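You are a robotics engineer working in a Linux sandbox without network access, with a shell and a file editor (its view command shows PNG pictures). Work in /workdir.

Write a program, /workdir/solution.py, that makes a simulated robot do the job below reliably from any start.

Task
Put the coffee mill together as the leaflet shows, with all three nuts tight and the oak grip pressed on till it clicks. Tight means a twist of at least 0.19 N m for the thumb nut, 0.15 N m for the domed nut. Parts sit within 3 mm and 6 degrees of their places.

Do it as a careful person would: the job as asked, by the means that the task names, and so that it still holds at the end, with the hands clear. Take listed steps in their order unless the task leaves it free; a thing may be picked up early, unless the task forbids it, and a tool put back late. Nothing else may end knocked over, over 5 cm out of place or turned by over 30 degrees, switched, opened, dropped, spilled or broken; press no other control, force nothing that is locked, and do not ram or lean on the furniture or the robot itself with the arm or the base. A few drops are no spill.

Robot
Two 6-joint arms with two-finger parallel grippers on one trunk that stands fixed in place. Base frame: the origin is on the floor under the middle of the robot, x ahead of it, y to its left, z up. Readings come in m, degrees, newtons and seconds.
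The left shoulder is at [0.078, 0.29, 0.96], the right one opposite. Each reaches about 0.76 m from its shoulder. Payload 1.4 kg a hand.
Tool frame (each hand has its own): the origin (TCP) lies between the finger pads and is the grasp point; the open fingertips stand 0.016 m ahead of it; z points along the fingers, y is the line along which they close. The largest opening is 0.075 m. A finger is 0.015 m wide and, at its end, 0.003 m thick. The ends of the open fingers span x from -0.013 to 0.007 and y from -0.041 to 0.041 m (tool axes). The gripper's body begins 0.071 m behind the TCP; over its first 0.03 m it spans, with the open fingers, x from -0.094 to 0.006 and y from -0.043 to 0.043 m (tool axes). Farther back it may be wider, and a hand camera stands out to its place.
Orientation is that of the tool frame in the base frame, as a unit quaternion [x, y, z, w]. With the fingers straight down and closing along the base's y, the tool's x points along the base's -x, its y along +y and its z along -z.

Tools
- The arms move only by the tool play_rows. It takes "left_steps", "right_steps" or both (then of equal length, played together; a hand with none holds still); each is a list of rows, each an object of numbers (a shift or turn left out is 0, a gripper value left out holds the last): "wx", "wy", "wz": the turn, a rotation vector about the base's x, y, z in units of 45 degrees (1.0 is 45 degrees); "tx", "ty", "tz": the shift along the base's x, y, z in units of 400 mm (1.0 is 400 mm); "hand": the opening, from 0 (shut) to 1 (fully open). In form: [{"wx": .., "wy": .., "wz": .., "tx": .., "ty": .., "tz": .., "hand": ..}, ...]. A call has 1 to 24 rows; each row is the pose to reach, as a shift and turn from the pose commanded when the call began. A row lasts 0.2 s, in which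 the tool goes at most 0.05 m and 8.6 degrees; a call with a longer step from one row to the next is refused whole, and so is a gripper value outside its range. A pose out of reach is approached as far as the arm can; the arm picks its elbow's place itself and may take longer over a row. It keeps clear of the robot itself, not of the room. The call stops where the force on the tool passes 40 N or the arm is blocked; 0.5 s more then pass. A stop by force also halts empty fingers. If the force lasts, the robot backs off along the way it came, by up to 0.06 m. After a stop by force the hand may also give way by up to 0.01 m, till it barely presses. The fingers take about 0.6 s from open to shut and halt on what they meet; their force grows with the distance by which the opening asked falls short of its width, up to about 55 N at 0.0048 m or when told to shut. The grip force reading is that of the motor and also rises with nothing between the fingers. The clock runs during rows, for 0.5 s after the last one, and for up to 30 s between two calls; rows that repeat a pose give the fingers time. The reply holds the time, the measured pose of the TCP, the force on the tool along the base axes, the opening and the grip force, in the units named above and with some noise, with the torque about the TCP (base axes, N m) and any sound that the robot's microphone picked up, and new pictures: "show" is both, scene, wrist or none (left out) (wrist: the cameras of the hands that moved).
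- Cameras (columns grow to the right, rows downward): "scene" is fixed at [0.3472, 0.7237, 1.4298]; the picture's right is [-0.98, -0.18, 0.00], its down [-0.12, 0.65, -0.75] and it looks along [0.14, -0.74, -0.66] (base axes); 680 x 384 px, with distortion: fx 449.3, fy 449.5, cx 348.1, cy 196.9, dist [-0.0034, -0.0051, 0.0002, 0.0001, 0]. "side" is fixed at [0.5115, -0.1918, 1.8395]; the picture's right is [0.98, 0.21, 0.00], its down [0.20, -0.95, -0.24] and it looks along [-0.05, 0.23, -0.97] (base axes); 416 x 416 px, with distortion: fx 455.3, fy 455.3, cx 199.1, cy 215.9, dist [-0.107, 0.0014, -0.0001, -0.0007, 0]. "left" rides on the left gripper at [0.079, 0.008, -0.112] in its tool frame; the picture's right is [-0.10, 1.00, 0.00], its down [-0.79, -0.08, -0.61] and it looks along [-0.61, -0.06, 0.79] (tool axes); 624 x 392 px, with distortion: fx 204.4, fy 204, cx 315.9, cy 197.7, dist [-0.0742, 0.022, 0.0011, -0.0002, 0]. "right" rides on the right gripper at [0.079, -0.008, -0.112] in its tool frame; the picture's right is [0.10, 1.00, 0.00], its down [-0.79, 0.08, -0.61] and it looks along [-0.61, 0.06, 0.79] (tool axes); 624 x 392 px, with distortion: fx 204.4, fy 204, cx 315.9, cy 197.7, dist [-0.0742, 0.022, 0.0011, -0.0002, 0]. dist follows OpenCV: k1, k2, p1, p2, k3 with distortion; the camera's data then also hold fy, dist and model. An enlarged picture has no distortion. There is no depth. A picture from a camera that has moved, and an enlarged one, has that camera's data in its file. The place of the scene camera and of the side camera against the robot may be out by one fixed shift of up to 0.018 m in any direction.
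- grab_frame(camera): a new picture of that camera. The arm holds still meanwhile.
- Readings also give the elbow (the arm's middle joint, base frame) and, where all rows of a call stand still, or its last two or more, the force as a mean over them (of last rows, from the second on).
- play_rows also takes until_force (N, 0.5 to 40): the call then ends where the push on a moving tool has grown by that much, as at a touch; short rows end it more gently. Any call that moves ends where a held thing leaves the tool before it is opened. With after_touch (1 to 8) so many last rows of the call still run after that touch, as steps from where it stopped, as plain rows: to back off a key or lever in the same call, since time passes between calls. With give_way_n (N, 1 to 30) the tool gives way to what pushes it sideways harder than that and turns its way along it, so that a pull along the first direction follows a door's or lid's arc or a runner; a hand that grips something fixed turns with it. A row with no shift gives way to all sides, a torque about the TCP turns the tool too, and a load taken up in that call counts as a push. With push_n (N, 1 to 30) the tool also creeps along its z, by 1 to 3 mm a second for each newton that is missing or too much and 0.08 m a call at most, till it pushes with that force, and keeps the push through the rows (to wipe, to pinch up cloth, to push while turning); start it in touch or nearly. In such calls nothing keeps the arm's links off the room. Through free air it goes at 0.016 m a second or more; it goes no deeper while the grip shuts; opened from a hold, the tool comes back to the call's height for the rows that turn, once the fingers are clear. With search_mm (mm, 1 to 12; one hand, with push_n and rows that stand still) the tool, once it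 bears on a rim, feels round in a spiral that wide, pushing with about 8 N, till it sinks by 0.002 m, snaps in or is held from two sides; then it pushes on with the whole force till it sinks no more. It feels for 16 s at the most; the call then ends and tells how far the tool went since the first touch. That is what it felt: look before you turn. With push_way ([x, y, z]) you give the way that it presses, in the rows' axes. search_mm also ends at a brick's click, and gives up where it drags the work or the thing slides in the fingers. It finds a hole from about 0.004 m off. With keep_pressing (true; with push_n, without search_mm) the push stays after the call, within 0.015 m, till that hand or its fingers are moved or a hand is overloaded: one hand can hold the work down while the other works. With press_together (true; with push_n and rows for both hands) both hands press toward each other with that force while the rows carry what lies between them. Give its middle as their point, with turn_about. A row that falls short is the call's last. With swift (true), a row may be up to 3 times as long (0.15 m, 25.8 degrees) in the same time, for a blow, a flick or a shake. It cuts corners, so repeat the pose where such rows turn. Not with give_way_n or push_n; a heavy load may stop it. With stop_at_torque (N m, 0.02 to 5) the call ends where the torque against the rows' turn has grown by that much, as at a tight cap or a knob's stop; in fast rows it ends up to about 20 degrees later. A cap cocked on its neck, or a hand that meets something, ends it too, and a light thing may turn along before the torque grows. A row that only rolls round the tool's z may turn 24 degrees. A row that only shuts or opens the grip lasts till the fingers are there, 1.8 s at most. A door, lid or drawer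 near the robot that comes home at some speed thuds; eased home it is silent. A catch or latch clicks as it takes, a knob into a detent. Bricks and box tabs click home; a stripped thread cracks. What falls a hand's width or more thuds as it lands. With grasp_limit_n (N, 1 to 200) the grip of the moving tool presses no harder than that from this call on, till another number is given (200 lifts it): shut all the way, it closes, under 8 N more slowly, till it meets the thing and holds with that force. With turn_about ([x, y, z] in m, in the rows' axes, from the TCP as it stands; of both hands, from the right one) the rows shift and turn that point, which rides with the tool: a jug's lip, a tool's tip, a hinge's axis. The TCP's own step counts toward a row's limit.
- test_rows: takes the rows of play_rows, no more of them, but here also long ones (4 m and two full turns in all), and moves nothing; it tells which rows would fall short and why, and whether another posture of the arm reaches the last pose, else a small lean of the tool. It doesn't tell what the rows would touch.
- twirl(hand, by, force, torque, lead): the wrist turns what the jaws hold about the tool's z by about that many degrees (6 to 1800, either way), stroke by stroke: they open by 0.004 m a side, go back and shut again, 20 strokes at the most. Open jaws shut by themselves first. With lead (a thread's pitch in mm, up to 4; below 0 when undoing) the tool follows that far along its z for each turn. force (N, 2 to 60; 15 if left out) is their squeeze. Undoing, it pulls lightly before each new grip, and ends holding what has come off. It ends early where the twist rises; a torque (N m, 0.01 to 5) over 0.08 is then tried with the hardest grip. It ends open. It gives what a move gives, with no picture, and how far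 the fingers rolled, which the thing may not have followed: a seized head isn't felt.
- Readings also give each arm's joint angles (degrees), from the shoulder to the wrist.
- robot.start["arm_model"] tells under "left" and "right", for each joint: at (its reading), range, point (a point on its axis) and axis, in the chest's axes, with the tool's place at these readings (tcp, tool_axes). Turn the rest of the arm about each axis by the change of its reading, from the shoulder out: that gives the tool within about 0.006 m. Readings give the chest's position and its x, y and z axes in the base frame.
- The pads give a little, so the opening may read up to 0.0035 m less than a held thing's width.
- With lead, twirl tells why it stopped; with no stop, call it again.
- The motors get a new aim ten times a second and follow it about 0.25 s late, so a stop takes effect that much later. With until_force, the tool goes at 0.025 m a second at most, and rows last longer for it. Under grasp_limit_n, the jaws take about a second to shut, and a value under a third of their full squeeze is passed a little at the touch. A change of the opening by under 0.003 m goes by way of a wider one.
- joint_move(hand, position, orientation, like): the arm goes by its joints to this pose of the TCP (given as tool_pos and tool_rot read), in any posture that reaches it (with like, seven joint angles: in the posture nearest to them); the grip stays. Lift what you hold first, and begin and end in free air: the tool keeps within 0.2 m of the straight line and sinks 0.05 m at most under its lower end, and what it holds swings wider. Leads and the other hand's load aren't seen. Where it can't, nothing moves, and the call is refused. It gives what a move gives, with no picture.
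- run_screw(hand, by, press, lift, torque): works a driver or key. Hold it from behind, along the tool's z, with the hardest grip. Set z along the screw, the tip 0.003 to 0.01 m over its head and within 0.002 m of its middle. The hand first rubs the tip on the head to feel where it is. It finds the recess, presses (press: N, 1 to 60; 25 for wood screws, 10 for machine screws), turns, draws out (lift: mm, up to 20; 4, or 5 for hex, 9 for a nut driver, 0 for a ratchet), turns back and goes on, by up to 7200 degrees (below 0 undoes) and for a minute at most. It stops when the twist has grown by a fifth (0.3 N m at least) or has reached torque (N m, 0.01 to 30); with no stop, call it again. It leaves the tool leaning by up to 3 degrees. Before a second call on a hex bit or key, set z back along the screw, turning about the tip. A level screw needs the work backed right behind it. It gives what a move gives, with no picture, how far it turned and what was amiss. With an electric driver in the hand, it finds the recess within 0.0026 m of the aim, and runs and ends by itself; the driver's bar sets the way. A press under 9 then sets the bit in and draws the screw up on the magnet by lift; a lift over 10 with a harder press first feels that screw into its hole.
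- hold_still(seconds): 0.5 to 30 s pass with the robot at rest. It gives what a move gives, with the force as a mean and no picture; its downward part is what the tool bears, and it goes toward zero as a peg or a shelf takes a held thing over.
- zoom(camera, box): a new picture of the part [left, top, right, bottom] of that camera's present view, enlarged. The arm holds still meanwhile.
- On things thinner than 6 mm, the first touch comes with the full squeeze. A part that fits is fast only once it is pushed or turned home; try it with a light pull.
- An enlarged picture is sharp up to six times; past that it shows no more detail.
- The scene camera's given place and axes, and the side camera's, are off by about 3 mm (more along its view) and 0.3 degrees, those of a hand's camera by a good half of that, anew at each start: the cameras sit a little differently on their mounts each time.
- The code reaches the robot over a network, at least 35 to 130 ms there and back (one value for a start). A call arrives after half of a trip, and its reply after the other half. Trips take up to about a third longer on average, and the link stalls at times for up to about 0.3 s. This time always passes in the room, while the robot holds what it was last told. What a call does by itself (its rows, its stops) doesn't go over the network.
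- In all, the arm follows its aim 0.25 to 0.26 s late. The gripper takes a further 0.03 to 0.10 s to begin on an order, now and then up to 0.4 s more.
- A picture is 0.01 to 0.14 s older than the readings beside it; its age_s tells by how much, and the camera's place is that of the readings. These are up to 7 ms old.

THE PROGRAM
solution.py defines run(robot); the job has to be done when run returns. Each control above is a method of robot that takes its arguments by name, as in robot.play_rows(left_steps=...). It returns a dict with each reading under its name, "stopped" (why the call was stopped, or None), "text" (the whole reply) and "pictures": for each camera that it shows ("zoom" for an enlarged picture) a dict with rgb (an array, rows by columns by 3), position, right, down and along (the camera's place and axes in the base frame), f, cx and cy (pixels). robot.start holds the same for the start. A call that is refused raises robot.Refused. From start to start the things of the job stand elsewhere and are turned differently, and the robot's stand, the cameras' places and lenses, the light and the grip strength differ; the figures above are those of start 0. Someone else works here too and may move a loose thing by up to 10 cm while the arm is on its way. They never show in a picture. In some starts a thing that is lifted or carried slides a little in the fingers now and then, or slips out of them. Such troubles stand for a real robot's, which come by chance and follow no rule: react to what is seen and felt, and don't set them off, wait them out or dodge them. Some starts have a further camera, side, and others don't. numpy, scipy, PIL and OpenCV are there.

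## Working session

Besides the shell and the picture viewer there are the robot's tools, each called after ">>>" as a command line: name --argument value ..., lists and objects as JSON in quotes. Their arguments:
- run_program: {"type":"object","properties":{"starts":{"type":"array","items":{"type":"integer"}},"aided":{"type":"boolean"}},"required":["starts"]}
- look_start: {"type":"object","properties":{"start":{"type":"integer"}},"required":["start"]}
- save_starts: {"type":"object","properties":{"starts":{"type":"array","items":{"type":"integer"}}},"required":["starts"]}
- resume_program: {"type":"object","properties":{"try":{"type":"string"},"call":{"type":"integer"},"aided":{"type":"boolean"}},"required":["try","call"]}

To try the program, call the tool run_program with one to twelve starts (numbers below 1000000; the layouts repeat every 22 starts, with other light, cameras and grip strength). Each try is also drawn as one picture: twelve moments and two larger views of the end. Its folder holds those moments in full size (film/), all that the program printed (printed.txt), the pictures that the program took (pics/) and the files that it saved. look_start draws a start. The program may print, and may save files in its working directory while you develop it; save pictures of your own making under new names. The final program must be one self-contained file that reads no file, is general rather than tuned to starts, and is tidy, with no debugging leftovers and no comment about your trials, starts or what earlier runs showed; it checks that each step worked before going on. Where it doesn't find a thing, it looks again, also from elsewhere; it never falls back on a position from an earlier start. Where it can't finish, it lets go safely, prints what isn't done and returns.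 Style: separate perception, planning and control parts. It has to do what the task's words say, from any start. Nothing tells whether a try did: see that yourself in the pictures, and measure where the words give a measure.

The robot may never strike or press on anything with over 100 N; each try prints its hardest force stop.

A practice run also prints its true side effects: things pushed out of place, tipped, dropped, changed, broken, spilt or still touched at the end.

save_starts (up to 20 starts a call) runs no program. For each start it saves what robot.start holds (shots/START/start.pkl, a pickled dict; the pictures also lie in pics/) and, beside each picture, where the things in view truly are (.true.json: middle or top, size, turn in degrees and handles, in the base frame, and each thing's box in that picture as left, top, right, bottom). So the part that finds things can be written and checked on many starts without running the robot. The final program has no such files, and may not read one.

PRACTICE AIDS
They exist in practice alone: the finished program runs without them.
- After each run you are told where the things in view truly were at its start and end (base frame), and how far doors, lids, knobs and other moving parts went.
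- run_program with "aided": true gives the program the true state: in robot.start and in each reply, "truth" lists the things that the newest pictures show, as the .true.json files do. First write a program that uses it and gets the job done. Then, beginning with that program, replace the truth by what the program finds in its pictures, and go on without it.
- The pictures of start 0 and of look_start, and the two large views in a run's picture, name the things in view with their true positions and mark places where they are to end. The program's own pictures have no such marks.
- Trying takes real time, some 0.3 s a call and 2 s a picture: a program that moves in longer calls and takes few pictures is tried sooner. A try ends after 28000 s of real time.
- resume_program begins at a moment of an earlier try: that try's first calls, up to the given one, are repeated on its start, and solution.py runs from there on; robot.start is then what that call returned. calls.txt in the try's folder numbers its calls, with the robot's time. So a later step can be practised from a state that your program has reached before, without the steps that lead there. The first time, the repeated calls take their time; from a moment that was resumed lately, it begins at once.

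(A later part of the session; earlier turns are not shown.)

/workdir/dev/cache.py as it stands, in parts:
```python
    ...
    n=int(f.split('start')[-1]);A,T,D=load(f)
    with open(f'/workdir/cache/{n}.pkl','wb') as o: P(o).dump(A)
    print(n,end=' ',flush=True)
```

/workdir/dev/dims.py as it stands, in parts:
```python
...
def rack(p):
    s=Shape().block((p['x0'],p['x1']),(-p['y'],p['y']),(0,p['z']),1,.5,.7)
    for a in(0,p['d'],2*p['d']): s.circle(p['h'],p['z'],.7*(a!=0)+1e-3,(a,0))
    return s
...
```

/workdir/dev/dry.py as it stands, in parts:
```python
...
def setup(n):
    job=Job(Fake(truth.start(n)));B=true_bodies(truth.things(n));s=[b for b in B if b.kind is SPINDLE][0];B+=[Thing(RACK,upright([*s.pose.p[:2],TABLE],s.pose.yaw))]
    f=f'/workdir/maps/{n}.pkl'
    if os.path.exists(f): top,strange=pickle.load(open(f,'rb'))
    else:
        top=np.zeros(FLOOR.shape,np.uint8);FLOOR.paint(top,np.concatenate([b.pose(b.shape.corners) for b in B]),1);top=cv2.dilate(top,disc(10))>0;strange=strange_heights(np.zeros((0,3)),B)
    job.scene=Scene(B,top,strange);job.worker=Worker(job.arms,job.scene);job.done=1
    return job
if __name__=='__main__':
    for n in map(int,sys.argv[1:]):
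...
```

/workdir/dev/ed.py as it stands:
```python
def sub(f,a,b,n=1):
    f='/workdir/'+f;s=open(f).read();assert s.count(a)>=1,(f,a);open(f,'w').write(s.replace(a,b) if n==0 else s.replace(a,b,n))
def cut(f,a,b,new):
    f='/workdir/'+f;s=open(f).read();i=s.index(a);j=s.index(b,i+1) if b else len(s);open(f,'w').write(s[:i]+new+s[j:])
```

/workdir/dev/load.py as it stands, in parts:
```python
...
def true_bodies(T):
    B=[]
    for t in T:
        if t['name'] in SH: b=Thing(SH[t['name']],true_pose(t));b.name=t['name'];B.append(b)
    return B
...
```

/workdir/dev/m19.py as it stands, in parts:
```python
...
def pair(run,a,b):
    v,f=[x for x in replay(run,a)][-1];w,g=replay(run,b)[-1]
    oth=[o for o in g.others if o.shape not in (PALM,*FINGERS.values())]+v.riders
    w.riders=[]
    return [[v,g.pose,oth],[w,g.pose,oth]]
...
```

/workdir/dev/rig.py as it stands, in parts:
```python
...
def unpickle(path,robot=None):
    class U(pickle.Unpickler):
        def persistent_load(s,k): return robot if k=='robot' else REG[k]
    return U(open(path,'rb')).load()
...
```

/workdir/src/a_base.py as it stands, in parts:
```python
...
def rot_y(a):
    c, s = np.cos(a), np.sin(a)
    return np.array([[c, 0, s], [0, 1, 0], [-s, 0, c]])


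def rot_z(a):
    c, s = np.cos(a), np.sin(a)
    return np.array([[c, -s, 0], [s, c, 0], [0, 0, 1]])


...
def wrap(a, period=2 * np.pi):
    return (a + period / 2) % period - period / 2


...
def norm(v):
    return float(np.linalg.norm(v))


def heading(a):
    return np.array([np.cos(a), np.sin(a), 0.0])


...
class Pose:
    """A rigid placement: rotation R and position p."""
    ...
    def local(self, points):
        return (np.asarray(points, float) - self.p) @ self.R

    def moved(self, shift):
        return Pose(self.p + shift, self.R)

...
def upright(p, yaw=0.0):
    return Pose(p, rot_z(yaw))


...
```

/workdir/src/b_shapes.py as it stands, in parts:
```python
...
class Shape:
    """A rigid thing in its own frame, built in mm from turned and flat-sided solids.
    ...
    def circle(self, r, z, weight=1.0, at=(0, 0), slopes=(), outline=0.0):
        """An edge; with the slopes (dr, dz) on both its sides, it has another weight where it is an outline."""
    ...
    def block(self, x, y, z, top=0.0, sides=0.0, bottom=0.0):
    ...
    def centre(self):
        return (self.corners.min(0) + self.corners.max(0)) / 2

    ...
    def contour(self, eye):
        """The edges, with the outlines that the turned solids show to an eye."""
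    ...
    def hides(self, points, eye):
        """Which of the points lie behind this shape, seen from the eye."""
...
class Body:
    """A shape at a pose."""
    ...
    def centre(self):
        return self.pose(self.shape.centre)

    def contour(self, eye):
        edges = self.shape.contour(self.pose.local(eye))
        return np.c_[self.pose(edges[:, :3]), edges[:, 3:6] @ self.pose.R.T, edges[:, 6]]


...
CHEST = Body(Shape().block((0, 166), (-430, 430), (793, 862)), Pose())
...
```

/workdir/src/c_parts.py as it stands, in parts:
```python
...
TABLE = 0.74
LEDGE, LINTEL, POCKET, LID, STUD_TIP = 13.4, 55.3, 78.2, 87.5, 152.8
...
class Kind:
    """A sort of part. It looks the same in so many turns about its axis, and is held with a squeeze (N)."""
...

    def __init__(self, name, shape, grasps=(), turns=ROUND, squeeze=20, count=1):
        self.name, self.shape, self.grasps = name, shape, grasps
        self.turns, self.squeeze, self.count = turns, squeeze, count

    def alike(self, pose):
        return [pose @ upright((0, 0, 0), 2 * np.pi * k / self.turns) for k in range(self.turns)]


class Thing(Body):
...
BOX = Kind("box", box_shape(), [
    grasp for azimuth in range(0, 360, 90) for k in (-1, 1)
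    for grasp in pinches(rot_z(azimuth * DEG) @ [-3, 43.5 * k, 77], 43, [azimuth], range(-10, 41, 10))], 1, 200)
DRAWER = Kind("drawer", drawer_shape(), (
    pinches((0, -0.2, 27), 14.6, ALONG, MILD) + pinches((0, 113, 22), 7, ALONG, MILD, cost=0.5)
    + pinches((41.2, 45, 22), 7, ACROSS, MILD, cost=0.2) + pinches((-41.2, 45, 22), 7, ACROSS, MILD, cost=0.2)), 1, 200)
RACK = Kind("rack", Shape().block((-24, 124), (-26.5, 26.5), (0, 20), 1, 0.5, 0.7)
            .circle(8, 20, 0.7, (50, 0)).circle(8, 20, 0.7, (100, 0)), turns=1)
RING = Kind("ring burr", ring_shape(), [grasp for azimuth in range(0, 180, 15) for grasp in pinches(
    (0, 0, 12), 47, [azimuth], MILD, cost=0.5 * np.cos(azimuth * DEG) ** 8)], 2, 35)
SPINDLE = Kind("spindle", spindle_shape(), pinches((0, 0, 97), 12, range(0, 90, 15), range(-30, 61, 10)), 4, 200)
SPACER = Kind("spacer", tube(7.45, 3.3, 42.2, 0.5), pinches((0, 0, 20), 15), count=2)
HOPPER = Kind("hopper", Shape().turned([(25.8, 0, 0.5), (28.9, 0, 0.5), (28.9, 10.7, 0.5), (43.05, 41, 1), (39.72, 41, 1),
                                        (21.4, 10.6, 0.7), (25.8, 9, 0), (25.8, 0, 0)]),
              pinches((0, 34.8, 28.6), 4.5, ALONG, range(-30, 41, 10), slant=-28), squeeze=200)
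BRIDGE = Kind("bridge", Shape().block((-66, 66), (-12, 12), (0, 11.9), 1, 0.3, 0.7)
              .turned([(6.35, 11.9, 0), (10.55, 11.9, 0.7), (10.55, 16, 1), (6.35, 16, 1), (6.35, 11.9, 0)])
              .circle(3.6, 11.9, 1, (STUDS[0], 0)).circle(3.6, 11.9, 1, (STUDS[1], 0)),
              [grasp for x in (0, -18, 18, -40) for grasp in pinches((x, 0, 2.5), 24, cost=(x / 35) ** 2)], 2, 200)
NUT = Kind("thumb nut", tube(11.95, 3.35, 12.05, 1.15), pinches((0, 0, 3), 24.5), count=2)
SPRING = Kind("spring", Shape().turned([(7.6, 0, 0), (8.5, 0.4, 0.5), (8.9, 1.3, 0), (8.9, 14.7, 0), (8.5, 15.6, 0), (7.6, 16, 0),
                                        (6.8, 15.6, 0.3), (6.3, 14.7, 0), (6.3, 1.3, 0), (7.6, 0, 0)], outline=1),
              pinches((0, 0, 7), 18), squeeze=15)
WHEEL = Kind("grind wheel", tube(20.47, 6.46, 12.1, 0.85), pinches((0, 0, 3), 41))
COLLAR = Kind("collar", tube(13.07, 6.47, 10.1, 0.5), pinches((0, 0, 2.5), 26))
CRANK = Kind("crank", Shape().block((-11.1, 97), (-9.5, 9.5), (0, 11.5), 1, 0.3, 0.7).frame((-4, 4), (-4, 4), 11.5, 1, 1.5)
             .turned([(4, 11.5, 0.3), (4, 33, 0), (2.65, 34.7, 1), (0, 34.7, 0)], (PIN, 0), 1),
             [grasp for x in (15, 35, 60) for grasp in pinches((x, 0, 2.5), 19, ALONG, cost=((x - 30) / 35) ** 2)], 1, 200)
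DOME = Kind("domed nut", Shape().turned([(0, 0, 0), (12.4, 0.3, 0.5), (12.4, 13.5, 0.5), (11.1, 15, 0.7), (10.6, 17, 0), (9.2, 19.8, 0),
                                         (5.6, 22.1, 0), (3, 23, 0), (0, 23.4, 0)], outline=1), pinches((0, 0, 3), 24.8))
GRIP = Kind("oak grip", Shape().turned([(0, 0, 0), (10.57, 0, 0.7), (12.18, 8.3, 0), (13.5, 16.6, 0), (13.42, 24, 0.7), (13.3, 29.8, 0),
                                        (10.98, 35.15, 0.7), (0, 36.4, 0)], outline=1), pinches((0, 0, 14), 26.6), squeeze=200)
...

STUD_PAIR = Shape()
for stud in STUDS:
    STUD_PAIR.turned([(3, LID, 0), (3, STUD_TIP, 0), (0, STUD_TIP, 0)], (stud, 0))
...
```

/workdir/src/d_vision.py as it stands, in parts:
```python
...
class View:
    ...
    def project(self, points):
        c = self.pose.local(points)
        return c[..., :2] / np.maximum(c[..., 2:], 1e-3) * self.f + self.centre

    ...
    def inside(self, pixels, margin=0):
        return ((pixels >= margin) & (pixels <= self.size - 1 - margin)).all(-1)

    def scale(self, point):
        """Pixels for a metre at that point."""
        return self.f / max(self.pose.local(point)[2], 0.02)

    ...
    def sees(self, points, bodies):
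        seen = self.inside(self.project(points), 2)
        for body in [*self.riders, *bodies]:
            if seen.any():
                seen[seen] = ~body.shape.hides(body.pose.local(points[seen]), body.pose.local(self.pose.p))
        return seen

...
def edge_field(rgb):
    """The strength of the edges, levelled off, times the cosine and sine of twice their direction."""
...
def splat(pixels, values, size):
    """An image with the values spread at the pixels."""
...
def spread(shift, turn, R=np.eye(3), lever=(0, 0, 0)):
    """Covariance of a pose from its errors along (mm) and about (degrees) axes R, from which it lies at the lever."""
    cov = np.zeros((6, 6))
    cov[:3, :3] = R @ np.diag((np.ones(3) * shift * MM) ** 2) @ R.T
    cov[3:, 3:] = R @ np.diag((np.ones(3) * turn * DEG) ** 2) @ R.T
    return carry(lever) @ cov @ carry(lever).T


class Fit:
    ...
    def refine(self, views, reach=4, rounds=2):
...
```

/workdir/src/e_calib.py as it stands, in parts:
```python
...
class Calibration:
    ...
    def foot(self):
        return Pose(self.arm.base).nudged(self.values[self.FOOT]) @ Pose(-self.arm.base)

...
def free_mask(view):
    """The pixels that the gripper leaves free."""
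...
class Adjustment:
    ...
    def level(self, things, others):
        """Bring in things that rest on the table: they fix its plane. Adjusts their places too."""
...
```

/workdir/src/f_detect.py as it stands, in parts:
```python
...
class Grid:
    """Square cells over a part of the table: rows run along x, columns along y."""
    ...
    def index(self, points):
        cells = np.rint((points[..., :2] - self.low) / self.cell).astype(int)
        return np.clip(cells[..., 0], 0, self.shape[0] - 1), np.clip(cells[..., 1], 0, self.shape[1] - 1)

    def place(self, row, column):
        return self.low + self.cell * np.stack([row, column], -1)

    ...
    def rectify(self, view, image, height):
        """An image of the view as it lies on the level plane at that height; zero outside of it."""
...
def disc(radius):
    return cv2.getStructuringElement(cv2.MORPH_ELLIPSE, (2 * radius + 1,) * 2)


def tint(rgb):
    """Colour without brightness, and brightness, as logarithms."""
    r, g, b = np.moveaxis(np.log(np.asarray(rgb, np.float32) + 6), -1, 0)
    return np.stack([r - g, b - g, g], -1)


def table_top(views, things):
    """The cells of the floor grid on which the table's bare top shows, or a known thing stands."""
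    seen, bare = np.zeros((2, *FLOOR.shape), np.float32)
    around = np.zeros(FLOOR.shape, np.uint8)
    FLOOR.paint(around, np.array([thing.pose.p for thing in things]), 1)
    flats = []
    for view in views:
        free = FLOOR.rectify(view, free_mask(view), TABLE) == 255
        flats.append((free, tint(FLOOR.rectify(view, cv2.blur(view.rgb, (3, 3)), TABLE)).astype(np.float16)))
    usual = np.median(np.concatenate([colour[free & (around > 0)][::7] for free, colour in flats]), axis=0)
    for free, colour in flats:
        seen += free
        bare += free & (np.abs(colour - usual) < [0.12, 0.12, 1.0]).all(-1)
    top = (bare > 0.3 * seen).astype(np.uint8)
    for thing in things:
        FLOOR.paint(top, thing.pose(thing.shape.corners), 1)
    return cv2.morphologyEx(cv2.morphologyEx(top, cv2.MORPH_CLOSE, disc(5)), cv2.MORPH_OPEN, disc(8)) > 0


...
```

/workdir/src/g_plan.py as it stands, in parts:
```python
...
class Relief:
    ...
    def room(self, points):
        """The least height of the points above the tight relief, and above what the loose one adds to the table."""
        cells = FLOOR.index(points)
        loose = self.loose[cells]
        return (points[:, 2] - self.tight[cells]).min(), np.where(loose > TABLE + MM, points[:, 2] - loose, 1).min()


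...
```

View /workdir/dev/v.png

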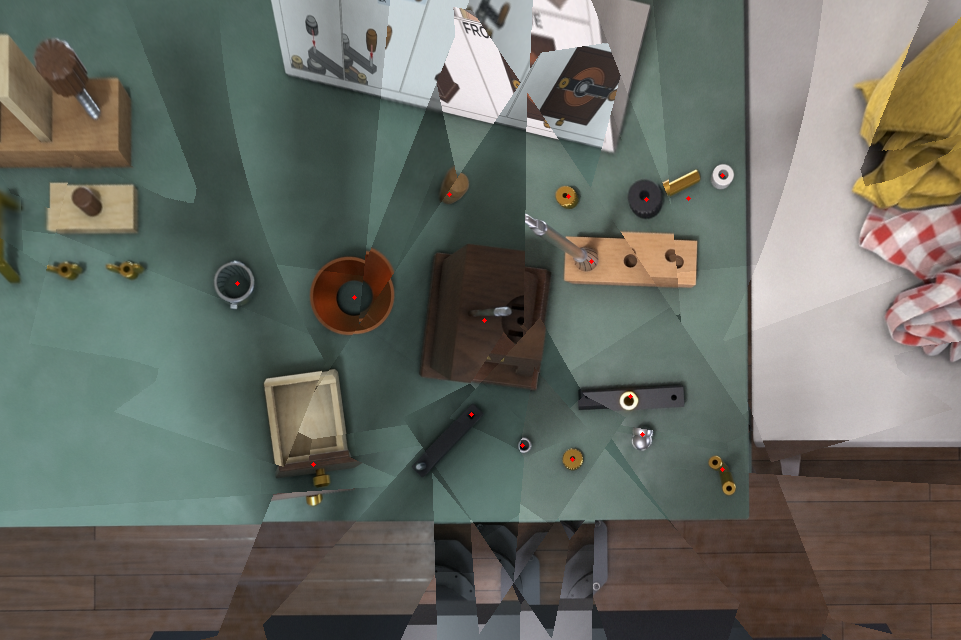

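```bash
cd /workdir; cat > dev/m27.py <<'E'
from ed import *
sub('src/c_parts.py','''    def __init__(self, name, shape, grasps=(), turns=ROUND, squeeze=20, count=1):
        self.name, self.shape, self.grasps = name, shape, grasps
        self.turns, self.squeeze, self.count = turns, squeeze, count
''','''    def __init__(self, name, shape, grasps=(), turns=ROUND, squeeze=20, count=1):
        self.name, self.shape, self.grasps = name, shape, grasps
        self.turns, self.squeeze, self.count = turns, squeeze, count

    def resting(self, R):
        """The pose in which it lies at the origin of a level plane, turned so."""
        return Pose([*-(R @ self.shape.centre)[:2], -(self.shape.corners @ R[2]).min()], R)
''')
sub('src/c_parts.py','''RACK = Kind("rack", Shape().block((-24, 124), (-26.5, 26.5), (0, 20), 1, 0.5, 0.7)
            .circle(8, 20, 0.7, (50, 0)).circle(8, 20, 0.7, (100, 0)), turns=1)''','''RACK = Kind("rack", Shape().block((-74, 74), (-26.5, 26.5), (0, 20), 1, 0.5, 0.7)
            .circle(8, 20, 0.5, (-50, 0)).circle(8, 20, 0.5).circle(8, 20, 0.5, (50, 0)), turns=2)
RACK_HOLES = [Pose(np.array([x, 0, 7]) * MM) for x in (-50, 0, 50)]''')
sub('src/c_parts.py','''
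STUD_PAIR = Shape()''','''
# Colours as tints: the logarithms of red to green, of blue to green and of green.
COLOURS = {BOX: (0.30, -0.20, 4.1), DRAWER: (0.18, -0.25, 4.7), RACK: (0.2, -0.3, 4.9), HOPPER: (0.34, -0.37, 4.1),
           BRIDGE: (0.02, 0.01, 4.1), CRANK: (0, 0, 4.2), RING: (-0.04, -0.05, 4.4), WHEEL: (0.02, 0.01, 4.1),
           SPINDLE: (0.06, -0.10, 4.7), GRIP: (0.27, -0.37, 4.6), NUT: (0.19, -0.68, 4.55), COLLAR: (0.02, -0.04, 5.2),
           DOME: (-0.02, -0.03, 4.8), SPRING: (0.01, -0.02, 4.85), SPACER: (0.12, -0.6, 4.4)}

# The turns in which a part may lie when it does not stand on its foot.
FALLEN = {SPACER: [rot_y(90 * DEG)]}

STUD_PAIR = Shape()''')
sub('dev/rig.py',"Thing(RACK,upright([*s.pose.p[:2],TABLE],s.pose.yaw))","Thing(RACK,upright([*s.pose.p[:2],TABLE],s.pose.yaw)@Pose([.05,0,0]))")
sub('dev/dry.py',"Thing(RACK,upright([*s.pose.p[:2],TABLE],s.pose.yaw))","Thing(RACK,upright([*s.pose.p[:2],TABLE],s.pose.yaw)@Pose([.05,0,0]))")
sub('src/f_detect.py','''def table_top(''','''class Layers:
    """The mean of the edges that many views show, as they lie on level planes over a grid.

    An edge stays sharp only on the plane at its own height."""

    HEIGHTS = np.r_[0:60:4, LID] * MM

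    def __init__(self, views, grid):
        self.grid = grid
        sums = np.zeros((len(self.HEIGHTS), *grid.shape, 3), np.float32)
        for view in views:
            self.add(view, sums)
        self.fields = {1: [layer[..., :2] / (layer[..., 2:] + 0.05) for layer in sums]}

    def add(self, view, sums):
        grid, eye, drop = self.grid, view.pose.p[:2], view.pose.p[2] - TABLE
        rays = view.rays(view.size * np.array([*product((0, 0.5, 1), repeat=2)]))
        shown = eye + drop * rays[:, :2] / np.maximum(-rays[:, 2:], 0.5)
        low, high = np.maximum(shown.min(0), grid.low - 0.1), np.minimum(shown.max(0), grid.place(*grid.shape) + 0.1)
        if (high - low).min() < 0.03:
            return
        own = Grid(low, high, grid.cell)
        free = cv2.erode(own.rectify(view, free_mask(view), TABLE), disc(2), borderValue=0) == 255
        sharp = view.f * drop / (((own.place(*np.indices(own.shape)) - eye) ** 2).sum(-1) + drop ** 2)
        weight = (free * np.minimum(sharp / 700, 1) ** 2).astype(np.float32)[..., None]
        edges = np.dstack([edge_field(own.rectify(view, view.rgb, TABLE)) * weight, weight])
        for layer, height in zip(sums, self.HEIGHTS):
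            k = drop / (drop - height)
            (a, c), (b, d) = grid.index(eye + (np.array([low, high]) - eye) / k)
            row, column = (eye + k * (grid.place(a, b) - eye) - low) / grid.cell
            if a < c and b < d:
                layer[a:c, b:d] += cv2.warpAffine(edges, np.array([[k, 0, column], [0, k, row]]), (d - b, c - a),
                                                  flags=cv2.INTER_LINEAR | cv2.WARP_INVERSE_MAP)

    def coarse(self, k):
        if k not in self.fields:
            self.fields[k] = [cv2.GaussianBlur(field, (0, 0), 0.45 * k)[::k, ::k].copy() for field in self.fields[1]]
        return self.fields[k]

    def level_edges(self, body):
        """A body's level edges as seen from all round, and the plane that each lies on."""
        found = []
        for a in np.arange(7) * 2 * np.pi / 7:
            eye = 0.17 * heading(a) + 0.3 * UP
            rows = body.contour(eye)
            found.append(rows[(np.abs(rows[:, 5]) < 0.3) & ~body.shape.hides(body.pose.local(rows[:, :3]), body.pose.local(eye))])
        rows = np.concatenate(found)
        apart = np.abs(rows[:, 2:3] - self.HEIGHTS)
        near = apart.min(1) < 4 * MM
        return rows[near], apart.argmin(1)[near]

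    def matches(self, body, turns, count):
        """The likeliest poses of a body, which is given at the origin and looks the same in so many turns."""
        rows, planes = self.level_edges(body)
        radius = np.linalg.norm(rows[:, :2], axis=1).max()
        k = 1 + int(radius / 0.04) * (turns < Kind.ROUND)
        cell, fields = k * self.grid.cell, self.coarse(k)
        half = int(radius / cell) + 2
        steps = 1 if turns == Kind.ROUND else int(2 * np.pi / turns * radius / cell / 2) + 1
        best, yaws = np.zeros((2, *fields[0].shape[:2]), np.float32)
        for yaw in np.arange(steps) / steps * 2 * np.pi / turns:
            pixels = (rows[:, :3] @ rot_z(yaw).T)[:, 1::-1] / cell + half
            twice = 2 * (np.arctan2(rows[:, 4], rows[:, 3]) + yaw)
            values = np.c_[np.cos(twice), -np.sin(twice)] * rows[:, 6:] / rows[:, 6].sum()
            score = sum(cv2.matchTemplate(fields[i], splat(pixels[planes == i], values[planes == i], (2 * half,) * 2), cv2.TM_CCORR)
                        for i in np.unique(planes) if rows[planes == i, 6].sum() > 0.04 * rows[:, 6].sum())
            score = np.pad(score, half)
            yaws[score > best] = yaw
            np.maximum(best, score, out=best)
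        peaks = np.argwhere((best == cv2.dilate(best, disc(5))) & (best > 0))
        peaks = peaks[np.argsort(-best[tuple(peaks.T)])[:count]]
        return [upright([*self.grid.place(k * row, k * column), TABLE], yaws[row, column]) @ body.pose for row, column in peaks]


def best_views(views, body, others, count):
    """The views that show a body largest and least hidden, each from another place."""
    points = body.pose(body.shape.skin[::len(body.shape.skin) // 20 + 1])
    sizes = [view.scale(body.centre) * view.inside(view.project(points), 2).mean() ** 2 for view in views]
    worth = [(sizes[i] * views[i].sees(points, others).mean() ** 2, views[i]) for i in np.argsort(sizes)[-4 * count:] if sizes[i]]
    chosen = []
    for size, view in sorted(worth, key=lambda pair: -pair[0]):
        if size > 200 and all(norm(view.pose.p - other.pose.p) > 0.01 for other in chosen):
            chosen.append(view)
    return chosen[:count]


def off_colour(thing, views, others):
    """By how many usual errors the colour at a thing's place differs from that of its kind."""
    skin, tints = thing.pose(thing.shape.skin[::len(thing.shape.skin) // 150 + 1]), []
    for view in views:
        x, y = np.rint(view.project(skin[view.sees(skin, [thing, *others])])).astype(int).T
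        tints.append(tint(view.rgb[y, x]))
    tints = np.concatenate(tints)
    if len(tints) < 8:
        return np.inf
    colour = np.array(COLOURS[thing.kind])
    thing.tint = np.median(tints, axis=0)
    return norm((np.median(tints, axis=0) - colour) / (np.array([0.05, 0.05, 0.2]) + np.abs(colour[1]) * np.array([0.08, 0.2, 0])))


def overlap(thing, other):
    """Whether two things would fill much of the same room."""
    small, large = sorted((thing, other), key=lambda thing: thing.shape.radius)
    points = large.pose.local(small.pose(small.shape.skin))
    corners = large.shape.corners
    return ((points > corners.min(0) + 2 * MM) & (points < corners.max(0) - 2 * MM)).all(1).mean() > 0.3


class Finder:
    """Finds parts in a set of views: the layers suggest places, the views themselves judge them."""

    def __init__(self, views, grid):
        self.views, self.layers = views, Layers(views, grid)

    def guesses(self, kind, known):
        standing = kind.resting(np.eye(3))
        if kind is SPINDLE:
            poses = [rack.pose @ hole for rack in known if rack.kind is RACK for hole in RACK_HOLES]
        else:
            turns = Kind.ROUND if kind is RING else kind.turns
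            poses = self.layers.matches(Body(kind.shape, standing), turns, 4 if kind.shape.radius > 0.04 else 10)
        if kind.shape.radius < 0.025:
            poses += self.layers.matches(Body(kind.shape, standing.moved(0.012 * UP)), kind.turns, 5)
        for R in FALLEN.get(kind, ()):
            poses += self.layers.matches(Body(kind.shape, kind.resting(R)), 1, 6)
        return poses

    def judge(self, thing, known):
        """Fit a thing to the views. Returns how well it is borne out."""
        near = [CHEST] + [other for other in known if norm(other.centre - thing.centre) < 0.25]
        views = best_views(self.views, thing, near, 4)
        if not views or any(overlap(thing, other) for other in known) or off_colour(thing, views, near) > 7:
            return -1.0
        turns = np.arange(0, 180, 6) * DEG if thing.kind is RING else [0]
        fits = [Fit([Body(thing.shape, thing.pose @ upright((0, 0, 0), a))], spread(3, [1, 1, 3]), near).refine(views, 5, 3) for a in turns]
        fit = max(fits, key=lambda fit: fit.quality)
        thing.pose = fit.pose
        thing.info = fit.quality, fit.shown, off_colour(thing, views, near), len(views)
        return fit.quality - 0.02 * off_colour(thing, views, near) ** 2

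    def find(self, kinds, known):
        """One thing for each entry of the kinds, as far as they are found. They compete for their places."""
        things = [Thing(kind, pose) for kind in dict.fromkeys(kinds) for pose in self.guesses(kind, known)]
        merits = [self.judge(thing, known) for thing in things]
        wanted, found = list(kinds), []
        for i in np.argsort(merits)[::-1]:
            things[i].merit = merits[i]
            if merits[i] > 0.3 and things[i].kind in wanted and not any(overlap(things[i], other) for other in found):
                wanted.remove(things[i].kind)
                found.append(things[i])
        self.all = things
        return found


def table_top(''')
E
cd dev; python m27.py; cat > e1.py <<'E'
from rig import *
from load import *
builtins.log=lambda *a:None
def truths(n):
    B=true_bodies(truth.things(n));s=[b for b in B if b.kind is SPINDLE][0]
    return B+[Thing(RACK,upright([*s.pose.p[:2],TABLE],s.pose.yaw)@Pose([.05,0,0]))]
def report(F,found,kinds,B):
    for k in dict.fromkeys(kinds):
        T=[b for b in B if b.kind is k];d=lambda t:min(norm(t.centre-b.centre) for b in T)
        mine=[t for t in found if t.kind is k];rest=sorted([t for t in F.all if t.kind is k and d(t)>.012 and t.merit>-1],key=lambda t:-t.merit)[:1]
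        ok=len(mine)==len(T) and all(d(t)<.009 for t in mine)
        if k in(BOX,DRAWER,CRANK,BRIDGE,RING,RACK) and mine: dy=wrap(mine[0].pose.yaw-T[0].pose.yaw,2*np.pi/k.turns)/DEG;ok&=abs(dy)<6
        else: dy=0
        f=lambda t:'m%.2f q%.2f n%d c%.1f v%d d%.1f'%(t.merit,*t.info,d(t)/MM)
        if not ok or V or (rest and rest[0].merit>mine[-1].merit-.15) or mine[-1].merit<.5:
            print('  ','ok ' if ok else 'BAD',k.name,' | '.join(map(f,mine)),'dy%.0f'%dy,'|| rival',*[f(t)+str(t.centre[:2]) for t in rest],'' if ok else ['true']+[(f(t) if hasattr(t,'info') else 'rej',getattr(t,'tint',None)) for t in F.all if t.kind is k and d(t)<.012], mine[0].tint if V and mine else '')
V='-v' in sys.argv
if __name__=='__main__':
  for n in [int(a) for a in sys.argv[1:] if a!='-v']:
    A=unpickle(f'/workdir/cache/{n}.pkl');B=truths(n);views=[v for _,_,vs in A.shots for v in vs];G=Grid((.08,-.5),(.9,.62),1.5*MM)
    t0=time.process_time();F=Finder(views,G);t1=time.process_time();known=[];print('==',n,n%22)
    for kinds in ([BOX],[DRAWER,RACK,HOPPER],[BRIDGE,CRANK,SPINDLE]):
        f=F.find(kinds,known);report(F,f,kinds,B);known+=f
    t2=time.process_time();flat=[t for t in known if t.kind not in(SPINDLE,RACK)]
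    for t in flat: t.pose=upright([*t.pose.p[:2],TABLE],t.pose.yaw)
    A.level(flat,[t for t in known if t not in flat]);t3=time.process_time();F=Finder(views,G)
    kinds=[RING,WHEEL,GRIP,NUT,NUT,COLLAR,DOME,SPRING,SPACER,SPACER];f=F.find(kinds,known);report(F,f,kinds,B)
    print('   cpu %.1f %.1f %.1f %.1f'%(t1-t0,t2-t1,t3-t2,time.process_time()-t3))
E
python e1.py 10 -v
```

```text
== 10 10
   ok  box m0.72 q0.73 n2876 c0.9 v4 d1.5 dy1 || rival m-0.14 q0.28 n2092 c4.6 v4 d489.2[0.68 0.5 ]  [ 0.25 -0.16  4.16]
   ok  drawer m0.64 q0.68 n1318 c1.3 v4 d3.9 dy0 || rival m0.46 q0.49 n1320 c1.3 v4 d25.1[0.39 0.27]  [ 0.1  -0.19  4.64]
   ok  rack m0.66 q0.68 n811 c1.0 v4 d3.2 dy1 || rival m0.45 q0.49 n786 c1.3 v4 d47.8[ 0.57 -0.09]  [ 0.25 -0.28  4.77]
   ok  hopper m0.84 q0.84 n1183 c0.6 v4 d2.4 dy0 || rival m-0.08 q0.28 n1242 c4.2 v4 d177.9[0.36 0.26]  [ 0.29 -0.34  4.06]
   ok  bridge m0.73 q0.74 n904 c0.7 v4 d2.3 dy0 || rival m0.02 q0.26 n924 c3.5 v4 d223.9[0.36 0.08]  [0.   0.04 4.16]
   ok  crank m0.48 q0.66 n638 c3.0 v4 d2.2 dy0 || rival m0.10 q0.44 n639 c4.1 v4 d472.5[0.8  0.23]  [-0.12  0.04  3.89]
   ok  spindle m0.51 q0.52 n624 c0.5 v4 d2.7 dy0 || rival m0.15 q0.16 n587 c0.2 v4 d53.1[ 0.57 -0.14]  [ 0.04 -0.08  4.64]
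   ok  ring burr m0.75 q0.82 n888 c1.8 v4 d0.6 dy0 || rival m0.31 q0.39 n782 c2.1 v4 d523.0[ 0.64 -0.16]  [-0.13 -0.01  4.5 ]
   ok  grind wheel m0.65 q0.74 n461 c2.1 v4 d2.7 dy0 || rival m0.53 q0.72 n499 c3.1 v4 d521.4[0.54 0.35]  [-0.06  0.06  3.89]
   ok  oak grip m0.71 q0.78 n301 c1.8 v4 d2.0 dy0 || rival m0.32 q0.52 n312 c3.2 v4 d579.7[ 0.51 -0.47]  [ 0.19 -0.3   4.34]
   ok  thumb nut m0.80 q0.81 n298 c0.6 v4 d1.5 | m0.80 q0.81 n305 c0.4 v4 d3.0 dy0 || rival m0.45 q0.56 n281 c2.3 v4 d552.8[0.56 0.49]  [ 0.17 -0.69  4.44]
   ok  collar m0.79 q0.81 n366 c0.9 v4 d2.2 dy0 || rival m0.18 q0.55 n348 c4.3 v4 d335.7[ 0.36 -0.16]  [-0.   -0.01  5.08]
   ok  domed nut m0.61 q0.66 n301 c1.6 v4 d4.3 dy0 || rival m0.52 q0.59 n302 c1.9 v4 d340.2[ 0.68 -0.25]  [-0.08  0.01  4.61]
   ok  spring m0.73 q0.79 n149 c1.8 v4 d3.0 dy0 || rival m0.55 q0.59 n151 c1.6 v4 d154.9[ 0.36 -0.16]  [-0.07  0.03  4.81]
   ok  spacer m0.73 q0.78 n254 c1.6 v4 d4.4 | m0.71 q0.75 n148 c1.4 v4 d3.4 dy0 || rival m0.31 q0.35 n253 c1.4 v4 d16.8[ 0.32 -0.25]  [ 0.05 -0.46  4.16]
   cpu 2.0 6.2 1.7 18.6
```

```bash
cd /workdir/dev; (python e1.py 0 1 2 3 4 9 12 13 > /tmp/a.txt 2>&1 & python e1.py 18 19 20 137 139 141 142 > /tmp/b.txt 2>&1; wait); cat /tmp/a.txt /tmp/b.txt | grep -v cpu | cut -c1-260
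```

```text
== 0 0
   ok  domed nut m0.74 q0.76 n299 c1.0 v4 d1.3 dy0 || rival m0.65 q0.66 n297 c0.8 v4 d99.8[ 0.5  -0.19]  
== 1 1
   BAD box m0.47 q0.48 n2554 c0.6 v4 d4.4 dy-90 || rival m-0.24 q0.27 n2031 c5.0 v4 d205.9[0.75 0.18] ['true', ('m0.47 q0.48 n2554 c0.6 v4 d4.4', array([ 0.33, -0.23,  4.14], dtype=float32))] 
   ok  spindle m0.34 q0.37 n636 c1.3 v4 d3.0 dy0 || rival m-0.11 q0.16 n616 c3.7 v4 d52.5[ 0.56 -0.09]  
   ok  domed nut m0.64 q0.65 n300 c0.8 v4 d4.5 dy0 || rival m0.55 q0.60 n279 c1.5 v4 d325.6[ 0.61 -0.13]  
== 2 2
   BAD drawer m0.46 q0.47 n1345 c0.6 v4 d25.5 dy-179 || rival m0.46 q0.47 n1345 c0.6 v4 d25.5[0.39 0.24] ['true', ('m0.42 q0.44 n1251 c0.8 v4 d2.0', array([ 0.21, -0.31,  4.63], dtype=float32))] 
   ok  rack m0.51 q0.61 n855 c2.3 v4 d5.8 dy-0 || rival m0.46 q0.47 n809 c0.8 v4 d726.2[0.64 0.53]  
   ok  crank m0.45 q0.60 n622 c2.7 v4 d3.9 dy0 || rival m0.04 q0.57 n662 c5.1 v4 d555.4[0.77 0.32]  
   ok  spindle m0.49 q0.58 n585 c2.2 v4 d3.9 dy0 || rival m0.01 q0.18 n605 c3.0 v4 d102.3[ 0.53 -0.24]  
   ok  domed nut m0.65 q0.69 n286 c1.4 v4 d2.4 dy0 || rival m0.55 q0.64 n299 c2.1 v4 d82.9[ 0.37 -0.14]  
== 3 3
   ok  domed nut m0.66 q0.67 n303 c0.7 v4 d1.5 dy0 || rival m0.57 q0.64 n304 c1.9 v4 d331.9[ 0.57 -0.06]  
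   ok  spring m0.70 q0.71 n150 c0.9 v4 d4.6 dy0 || rival m0.68 q0.69 n143 c0.8 v4 d306.5[0.27 0.07]  
== 4 4
   ok  box m0.43 q0.46 n2798 c1.1 v4 d1.7 dy-0 || rival m0.08 q0.22 n2408 c2.7 v4 d150.6[0.37 0.27]  
   BAD drawer m0.57 q0.58 n1278 c0.7 v4 d29.3 dy180 || rival m0.57 q0.58 n1278 c0.7 v4 d29.3[0.38 0.3 ] ['true', ('m0.51 q0.52 n1303 c0.9 v4 d1.9', array([ 0.22, -0.26,  4.56], dtype=float32))] 
   ok  rack m0.34 q0.42 n857 c2.0 v4 d7.1 dy1 || rival m0.06 q0.19 n832 c2.5 v4 d342.5[ 0.37 -0.26]  
   ok  crank m0.41 q0.48 n644 c1.9 v4 d4.4 dy-1 || rival m0.23 q0.45 n601 c3.3 v4 d570.9[0.73 0.48]  
   ok  spindle m0.38 q0.43 n645 c1.7 v4 d5.5 dy0 || rival m-0.38 q0.15 n640 c5.2 v4 d48.6[0.59 0.01]  
== 9 9
   ok  grind wheel m0.70 q0.74 n512 c1.4 v4 d2.5 dy0 || rival m0.73 q0.75 n451 c0.9 v4 d207.1[0.64 0.08]  
== 12 12
   ok  drawer m0.70 q0.73 n1196 c1.3 v4 d2.8 dy0 || rival m0.63 q0.66 n1147 c1.2 v4 d26.7[0.27 0.13]  
== 13 13
   ok  box m0.43 q0.44 n2465 c0.7 v4 d2.2 dy-0 || rival m0.19 q0.20 n2233 c0.8 v4 d44.7[0.39 0.2 ]  
   ok  spindle m0.45 q0.47 n628 c1.2 v4 d2.7 dy0 || rival m0.10 q0.12 n651 c1.0 v4 d50.1[0.63 0.04]  
   ok  grind wheel m0.69 q0.71 n517 c1.1 v4 d1.6 dy0 || rival m0.59 q0.72 n509 c2.5 v4 d200.1[0.51 0.26]  
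== 18 18
   ok  drawer m0.69 q0.69 n1295 c0.4 v4 d5.6 dy0 || rival m0.56 q0.56 n1288 c0.2 v4 d23.3[0.48 0.26]  
== 19 19
   BAD box m0.68 q0.68 n2362 c0.6 v4 d4.5 dy-180 || rival m-0.40 q0.44 n2332 c6.5 v4 d318.5[0.73 0.29] ['true', ('m0.68 q0.68 n2362 c0.6 v4 d4.5', array([ 0.29, -0.22,  3.99], dtype=float32))] 
   ok  rack m0.60 q0.63 n853 c1.2 v4 d1.4 dy-1 || rival m0.46 q0.46 n818 c0.6 v4 d50.2[0.66 0.03]  
== 20 20
   ok  drawer m0.61 q0.62 n1131 c0.7 v4 d1.1 dy1 || rival m0.51 q0.52 n1307 c0.7 v4 d26.0[0.24 0.15]  
   ok  domed nut m0.73 q0.74 n269 c0.7 v4 d2.3 dy0 || rival m0.64 q0.69 n306 c1.6 v4 d359.1[0.58 0.14]  
== 137 5
   BAD box m0.58 q0.61 n2605 c1.3 v4 d7.2 dy180 || rival m0.21 q0.33 n2295 c2.4 v4 d94.5[0.55 0.33] ['true', ('m0.58 q0.61 n2605 c1.3 v4 d7.2', array([ 0.24, -0.13,  4.17], dtype=float32))] 
   BAD crank m0.32 q0.43 n672 c2.3 v4 d555.5 dy-165 || rival m0.47 q0.51 n665 c1.5 v4 d568.5[ 0.71 -0.06] ['true'] 
   ok  grind wheel m0.78 q0.79 n518 c0.8 v4 d5.0 dy0 || rival m0.68 q0.73 n511 c1.6 v4 d153.8[0.2  0.13]  
   ok  domed nut m0.75 q0.76 n305 c0.6 v4 d3.9 dy0 || rival m0.62 q0.63 n295 c0.6 v4 d312.7[0.74 0.23]  
   ok  spring m0.82 q0.85 n150 c1.3 v4 d4.4 dy0 || rival m0.68 q0.69 n146 c0.6 v4 d479.2[0.34 0.58]  
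== 139 7
   ok  drawer m0.63 q0.68 n1329 c1.5 v4 d1.5 dy0 || rival m0.50 q0.54 n1262 c1.4 v4 d26.5[0.35 0.01]  
   ok  crank m0.49 q0.65 n591 c2.8 v4 d1.6 dy0 || rival m0.08 q0.38 n616 c3.9 v4 d783.0[0.84 0.42]  
   BAD domed nut m0.36 q0.55 n290 c3.1 v4 d281.4 dy0 || rival m0.36 q0.55 n290 c3.1 v4 d281.4[ 0.31 -0.33] ['true'] 
== 141 9
   BAD box m0.68 q0.70 n2432 c1.1 v4 d2.0 dy180 || rival m-0.71 q0.23 n2363 c6.8 v4 d210.1[0.36 0.21] ['true', ('m0.68 q0.70 n2432 c1.1 v4 d2.0', array([ 0.26, -0.18,  4.28], dtype=float32))] 
   ok  grind wheel m0.72 q0.73 n512 c0.9 v4 d2.7 dy0 || rival m0.59 q0.72 n455 c2.6 v4 d207.0[0.64 0.08]  
   ok  collar m0.81 q0.84 n358 c1.2 v4 d2.0 dy0 || rival m0.67 q0.72 n357 c1.6 v4 d96.9[ 0.52 -0.2 ]  
== 142 10
   ok  crank m0.49 q0.62 n617 c2.6 v4 d1.2 dy0 || rival m0.17 q0.59 n633 c4.6 v4 d478.7[0.81 0.24]  
   ok  spindle m0.49 q0.50 n616 c1.0 v4 d3.5 dy0 || rival m0.14 q0.15 n654 c0.8 v4 d103.1[ 0.57 -0.19]  
   ok  domed nut m0.68 q0.73 n294 c1.5 v4 d3.5 dy0 || rival m0.61 q0.65 n297 c1.3 v4 d342.0[ 0.68 -0.25]  
```

```bash
cd /workdir/dev; cat > e2.py <<'E'
from e1 import *
ims=[]
for a in sys.argv[1:]:
    n,name=a.split(':');n=int(n);A=unpickle(f'/workdir/cache/{n}.pkl');B=truths(n);views=[v for _,_,vs in A.shots for v in vs]
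    b=[b for b in B if name in b.kind.name][0];vs=best_views(views,b,[CHEST]+[x for x in B if x is not b],8 if name=='box' else 4);print(a,b.pose.p,b.pose.yaw/DEG,[int(v.scale(b.centre)) for v in vs])
    for v in vs:
        p=v.project(b.centre);r=int(max(b.shape.radius*v.scale(b.centre)*1.2,30));im=cv2.getRectSubPix(v.rgb,(2*r,2*r),tuple(map(float,p)));ims.append(cv2.resize(im,(200,200),interpolation=cv2.INTER_CUBIC))
    ims+=[np.zeros((200,200,3),np.uint8)]*(-len(ims)%4)
ims+=[np.zeros((200,200,3),np.uint8)]*(-len(ims)%8)
cv2.imwrite('v.png',np.vstack([np.hstack(ims[i:i+8]) for i in range(0,len(ims),8)])[...,::-1])
E
python e2.py 1:box 19:box 137:crank 139:dome 2:drawer 4:drawer
```

```text
1:box [0.54 0.18 0.74] 95.0 [974, 1171, 1673, 1016, 1246, 944, 982, 618]
19:box [0.44 0.16 0.74] -46.0 [1204, 1303, 1293, 1242, 788, 900, 1308, 502]
137:crank [0.37 0.37 0.74] 59.99999999999999 [1077, 1074, 946, 1142]
139:dome [ 0.52 -0.52  0.74] -163.0 [957, 860, 842, 758]
2:drawer [0.33 0.27 0.74] -114.0 [1207, 1187, 1542, 702]
4:drawer [0.31 0.29 0.74] -87.0 [1427, 1041, 1262, 648]
```

View /workdir/dev/v.png

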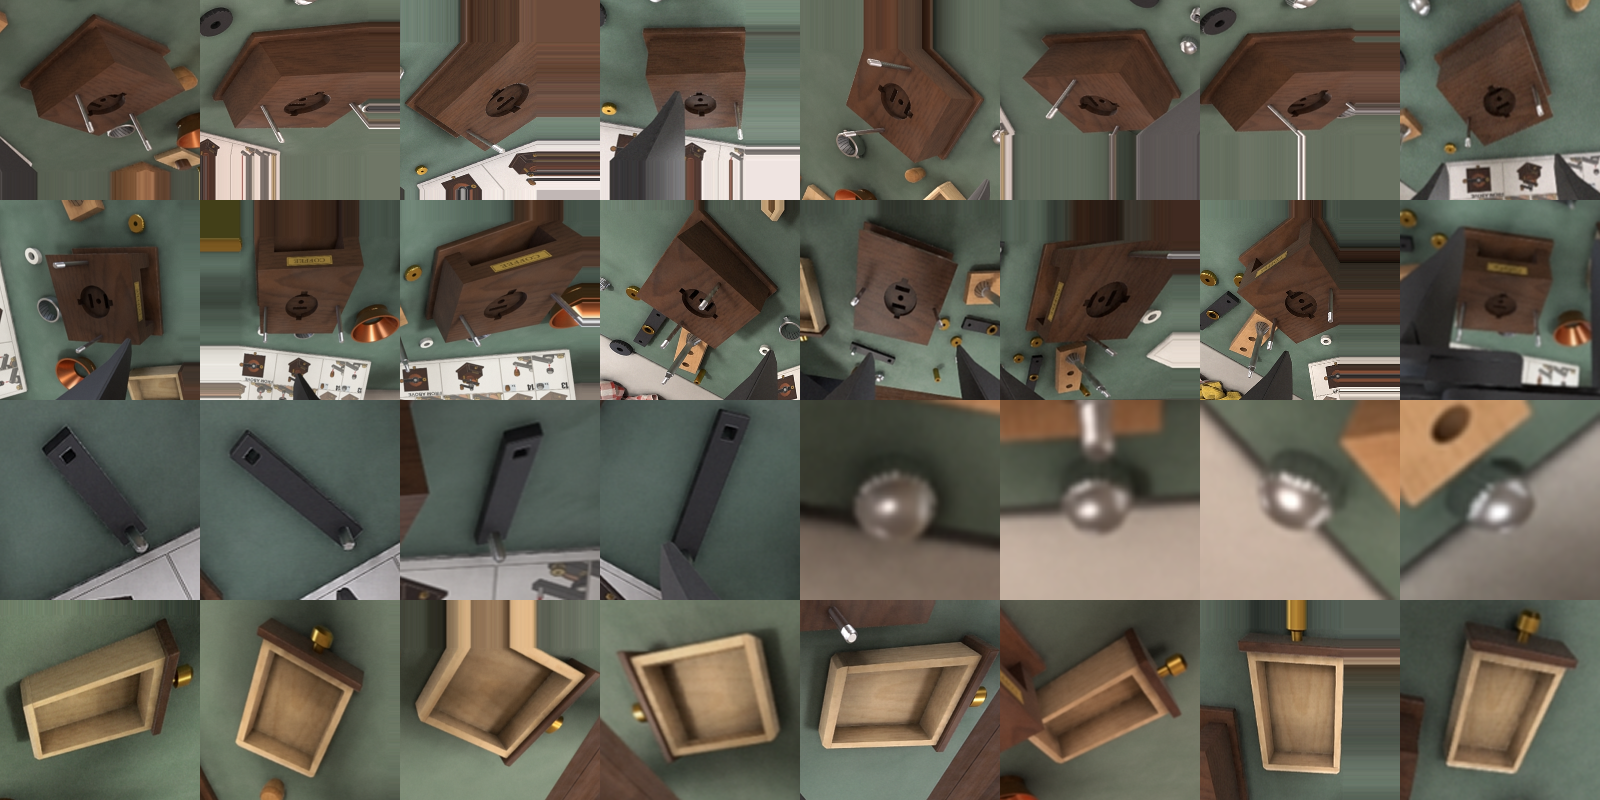

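```bash
cd /workdir/dev; python - <<'E'
from e1 import *
P=np.array([b.centre for n in range(22) for b in truths(n)]);print(P.min(0),P.max(0),len(P))
for n in (19,2,4,141,137):
    A=unpickle(f'/workdir/cache/{n}.pkl');B=truths(n);views=[v for _,_,vs in A.shots for v in vs]
    for k,pts in ((BOX,[(x,-66,z) for x in range(-22,23,4) for z in(71,74.5,78)]),(DRAWER,[(x,-3.7,46.2) for x in range(-44,45,4)]),(BRIDGE,[(8.5*np.cos(a),8.5*np.sin(a),16.2) for a in np.arange(0,6.2,.3)])):
        b=[b for b in B if b.kind is k][0];f=Fit([b],spread(3,1),[x for x in B if x is not b]).refine(best_views(views,b,[],6),5,3);b.pose=f.pose;p=b.pose(np.array(pts)*MM);c=[]
        for v in views:
            if v.scale(b.centre)>500:
                x,y=np.rint(v.project(p[v.sees(p,B)])).astype(int).T;c.append(tint(v.rgb[y,x]))
        c=np.concatenate(c);print(n,k.name,len(c),np.median(c,0) if len(c) else '',end=' | ')
    print()
E
```

```text
[ 0.2  -0.52  0.75] [0.78 0.5  0.82] 374
19 box 604 [ 0.2  -0.62  4.66] | 19 drawer 137 [ 0.3  -0.22  4.13] | 19 bridge 446 [ 0.29 -0.72  4.41] | 
2 box 505 [ 0.19 -0.48  4.41] | 2 drawer 262 [ 0.31 -0.25  4.09] | 2 bridge 370 [ 0.3  -0.73  4.47] | 
4 box 560 [ 0.28 -0.52  4.63] | 4 drawer 243 [ 0.3  -0.18  4.25] | 4 bridge 415 [ 0.35 -0.78  4.5 ] | 
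141 box 775 [ 0.2  -0.57  4.84] | 141 drawer 270 [ 0.22 -0.17  4.61] | 141 bridge 306 [ 0.24 -0.61  4.91] | 
137 box 0  | 137 drawer 178 [ 0.16 -0.21  4.74] | 137 bridge 302 [ 0.07 -0.38  5.35] | 
```

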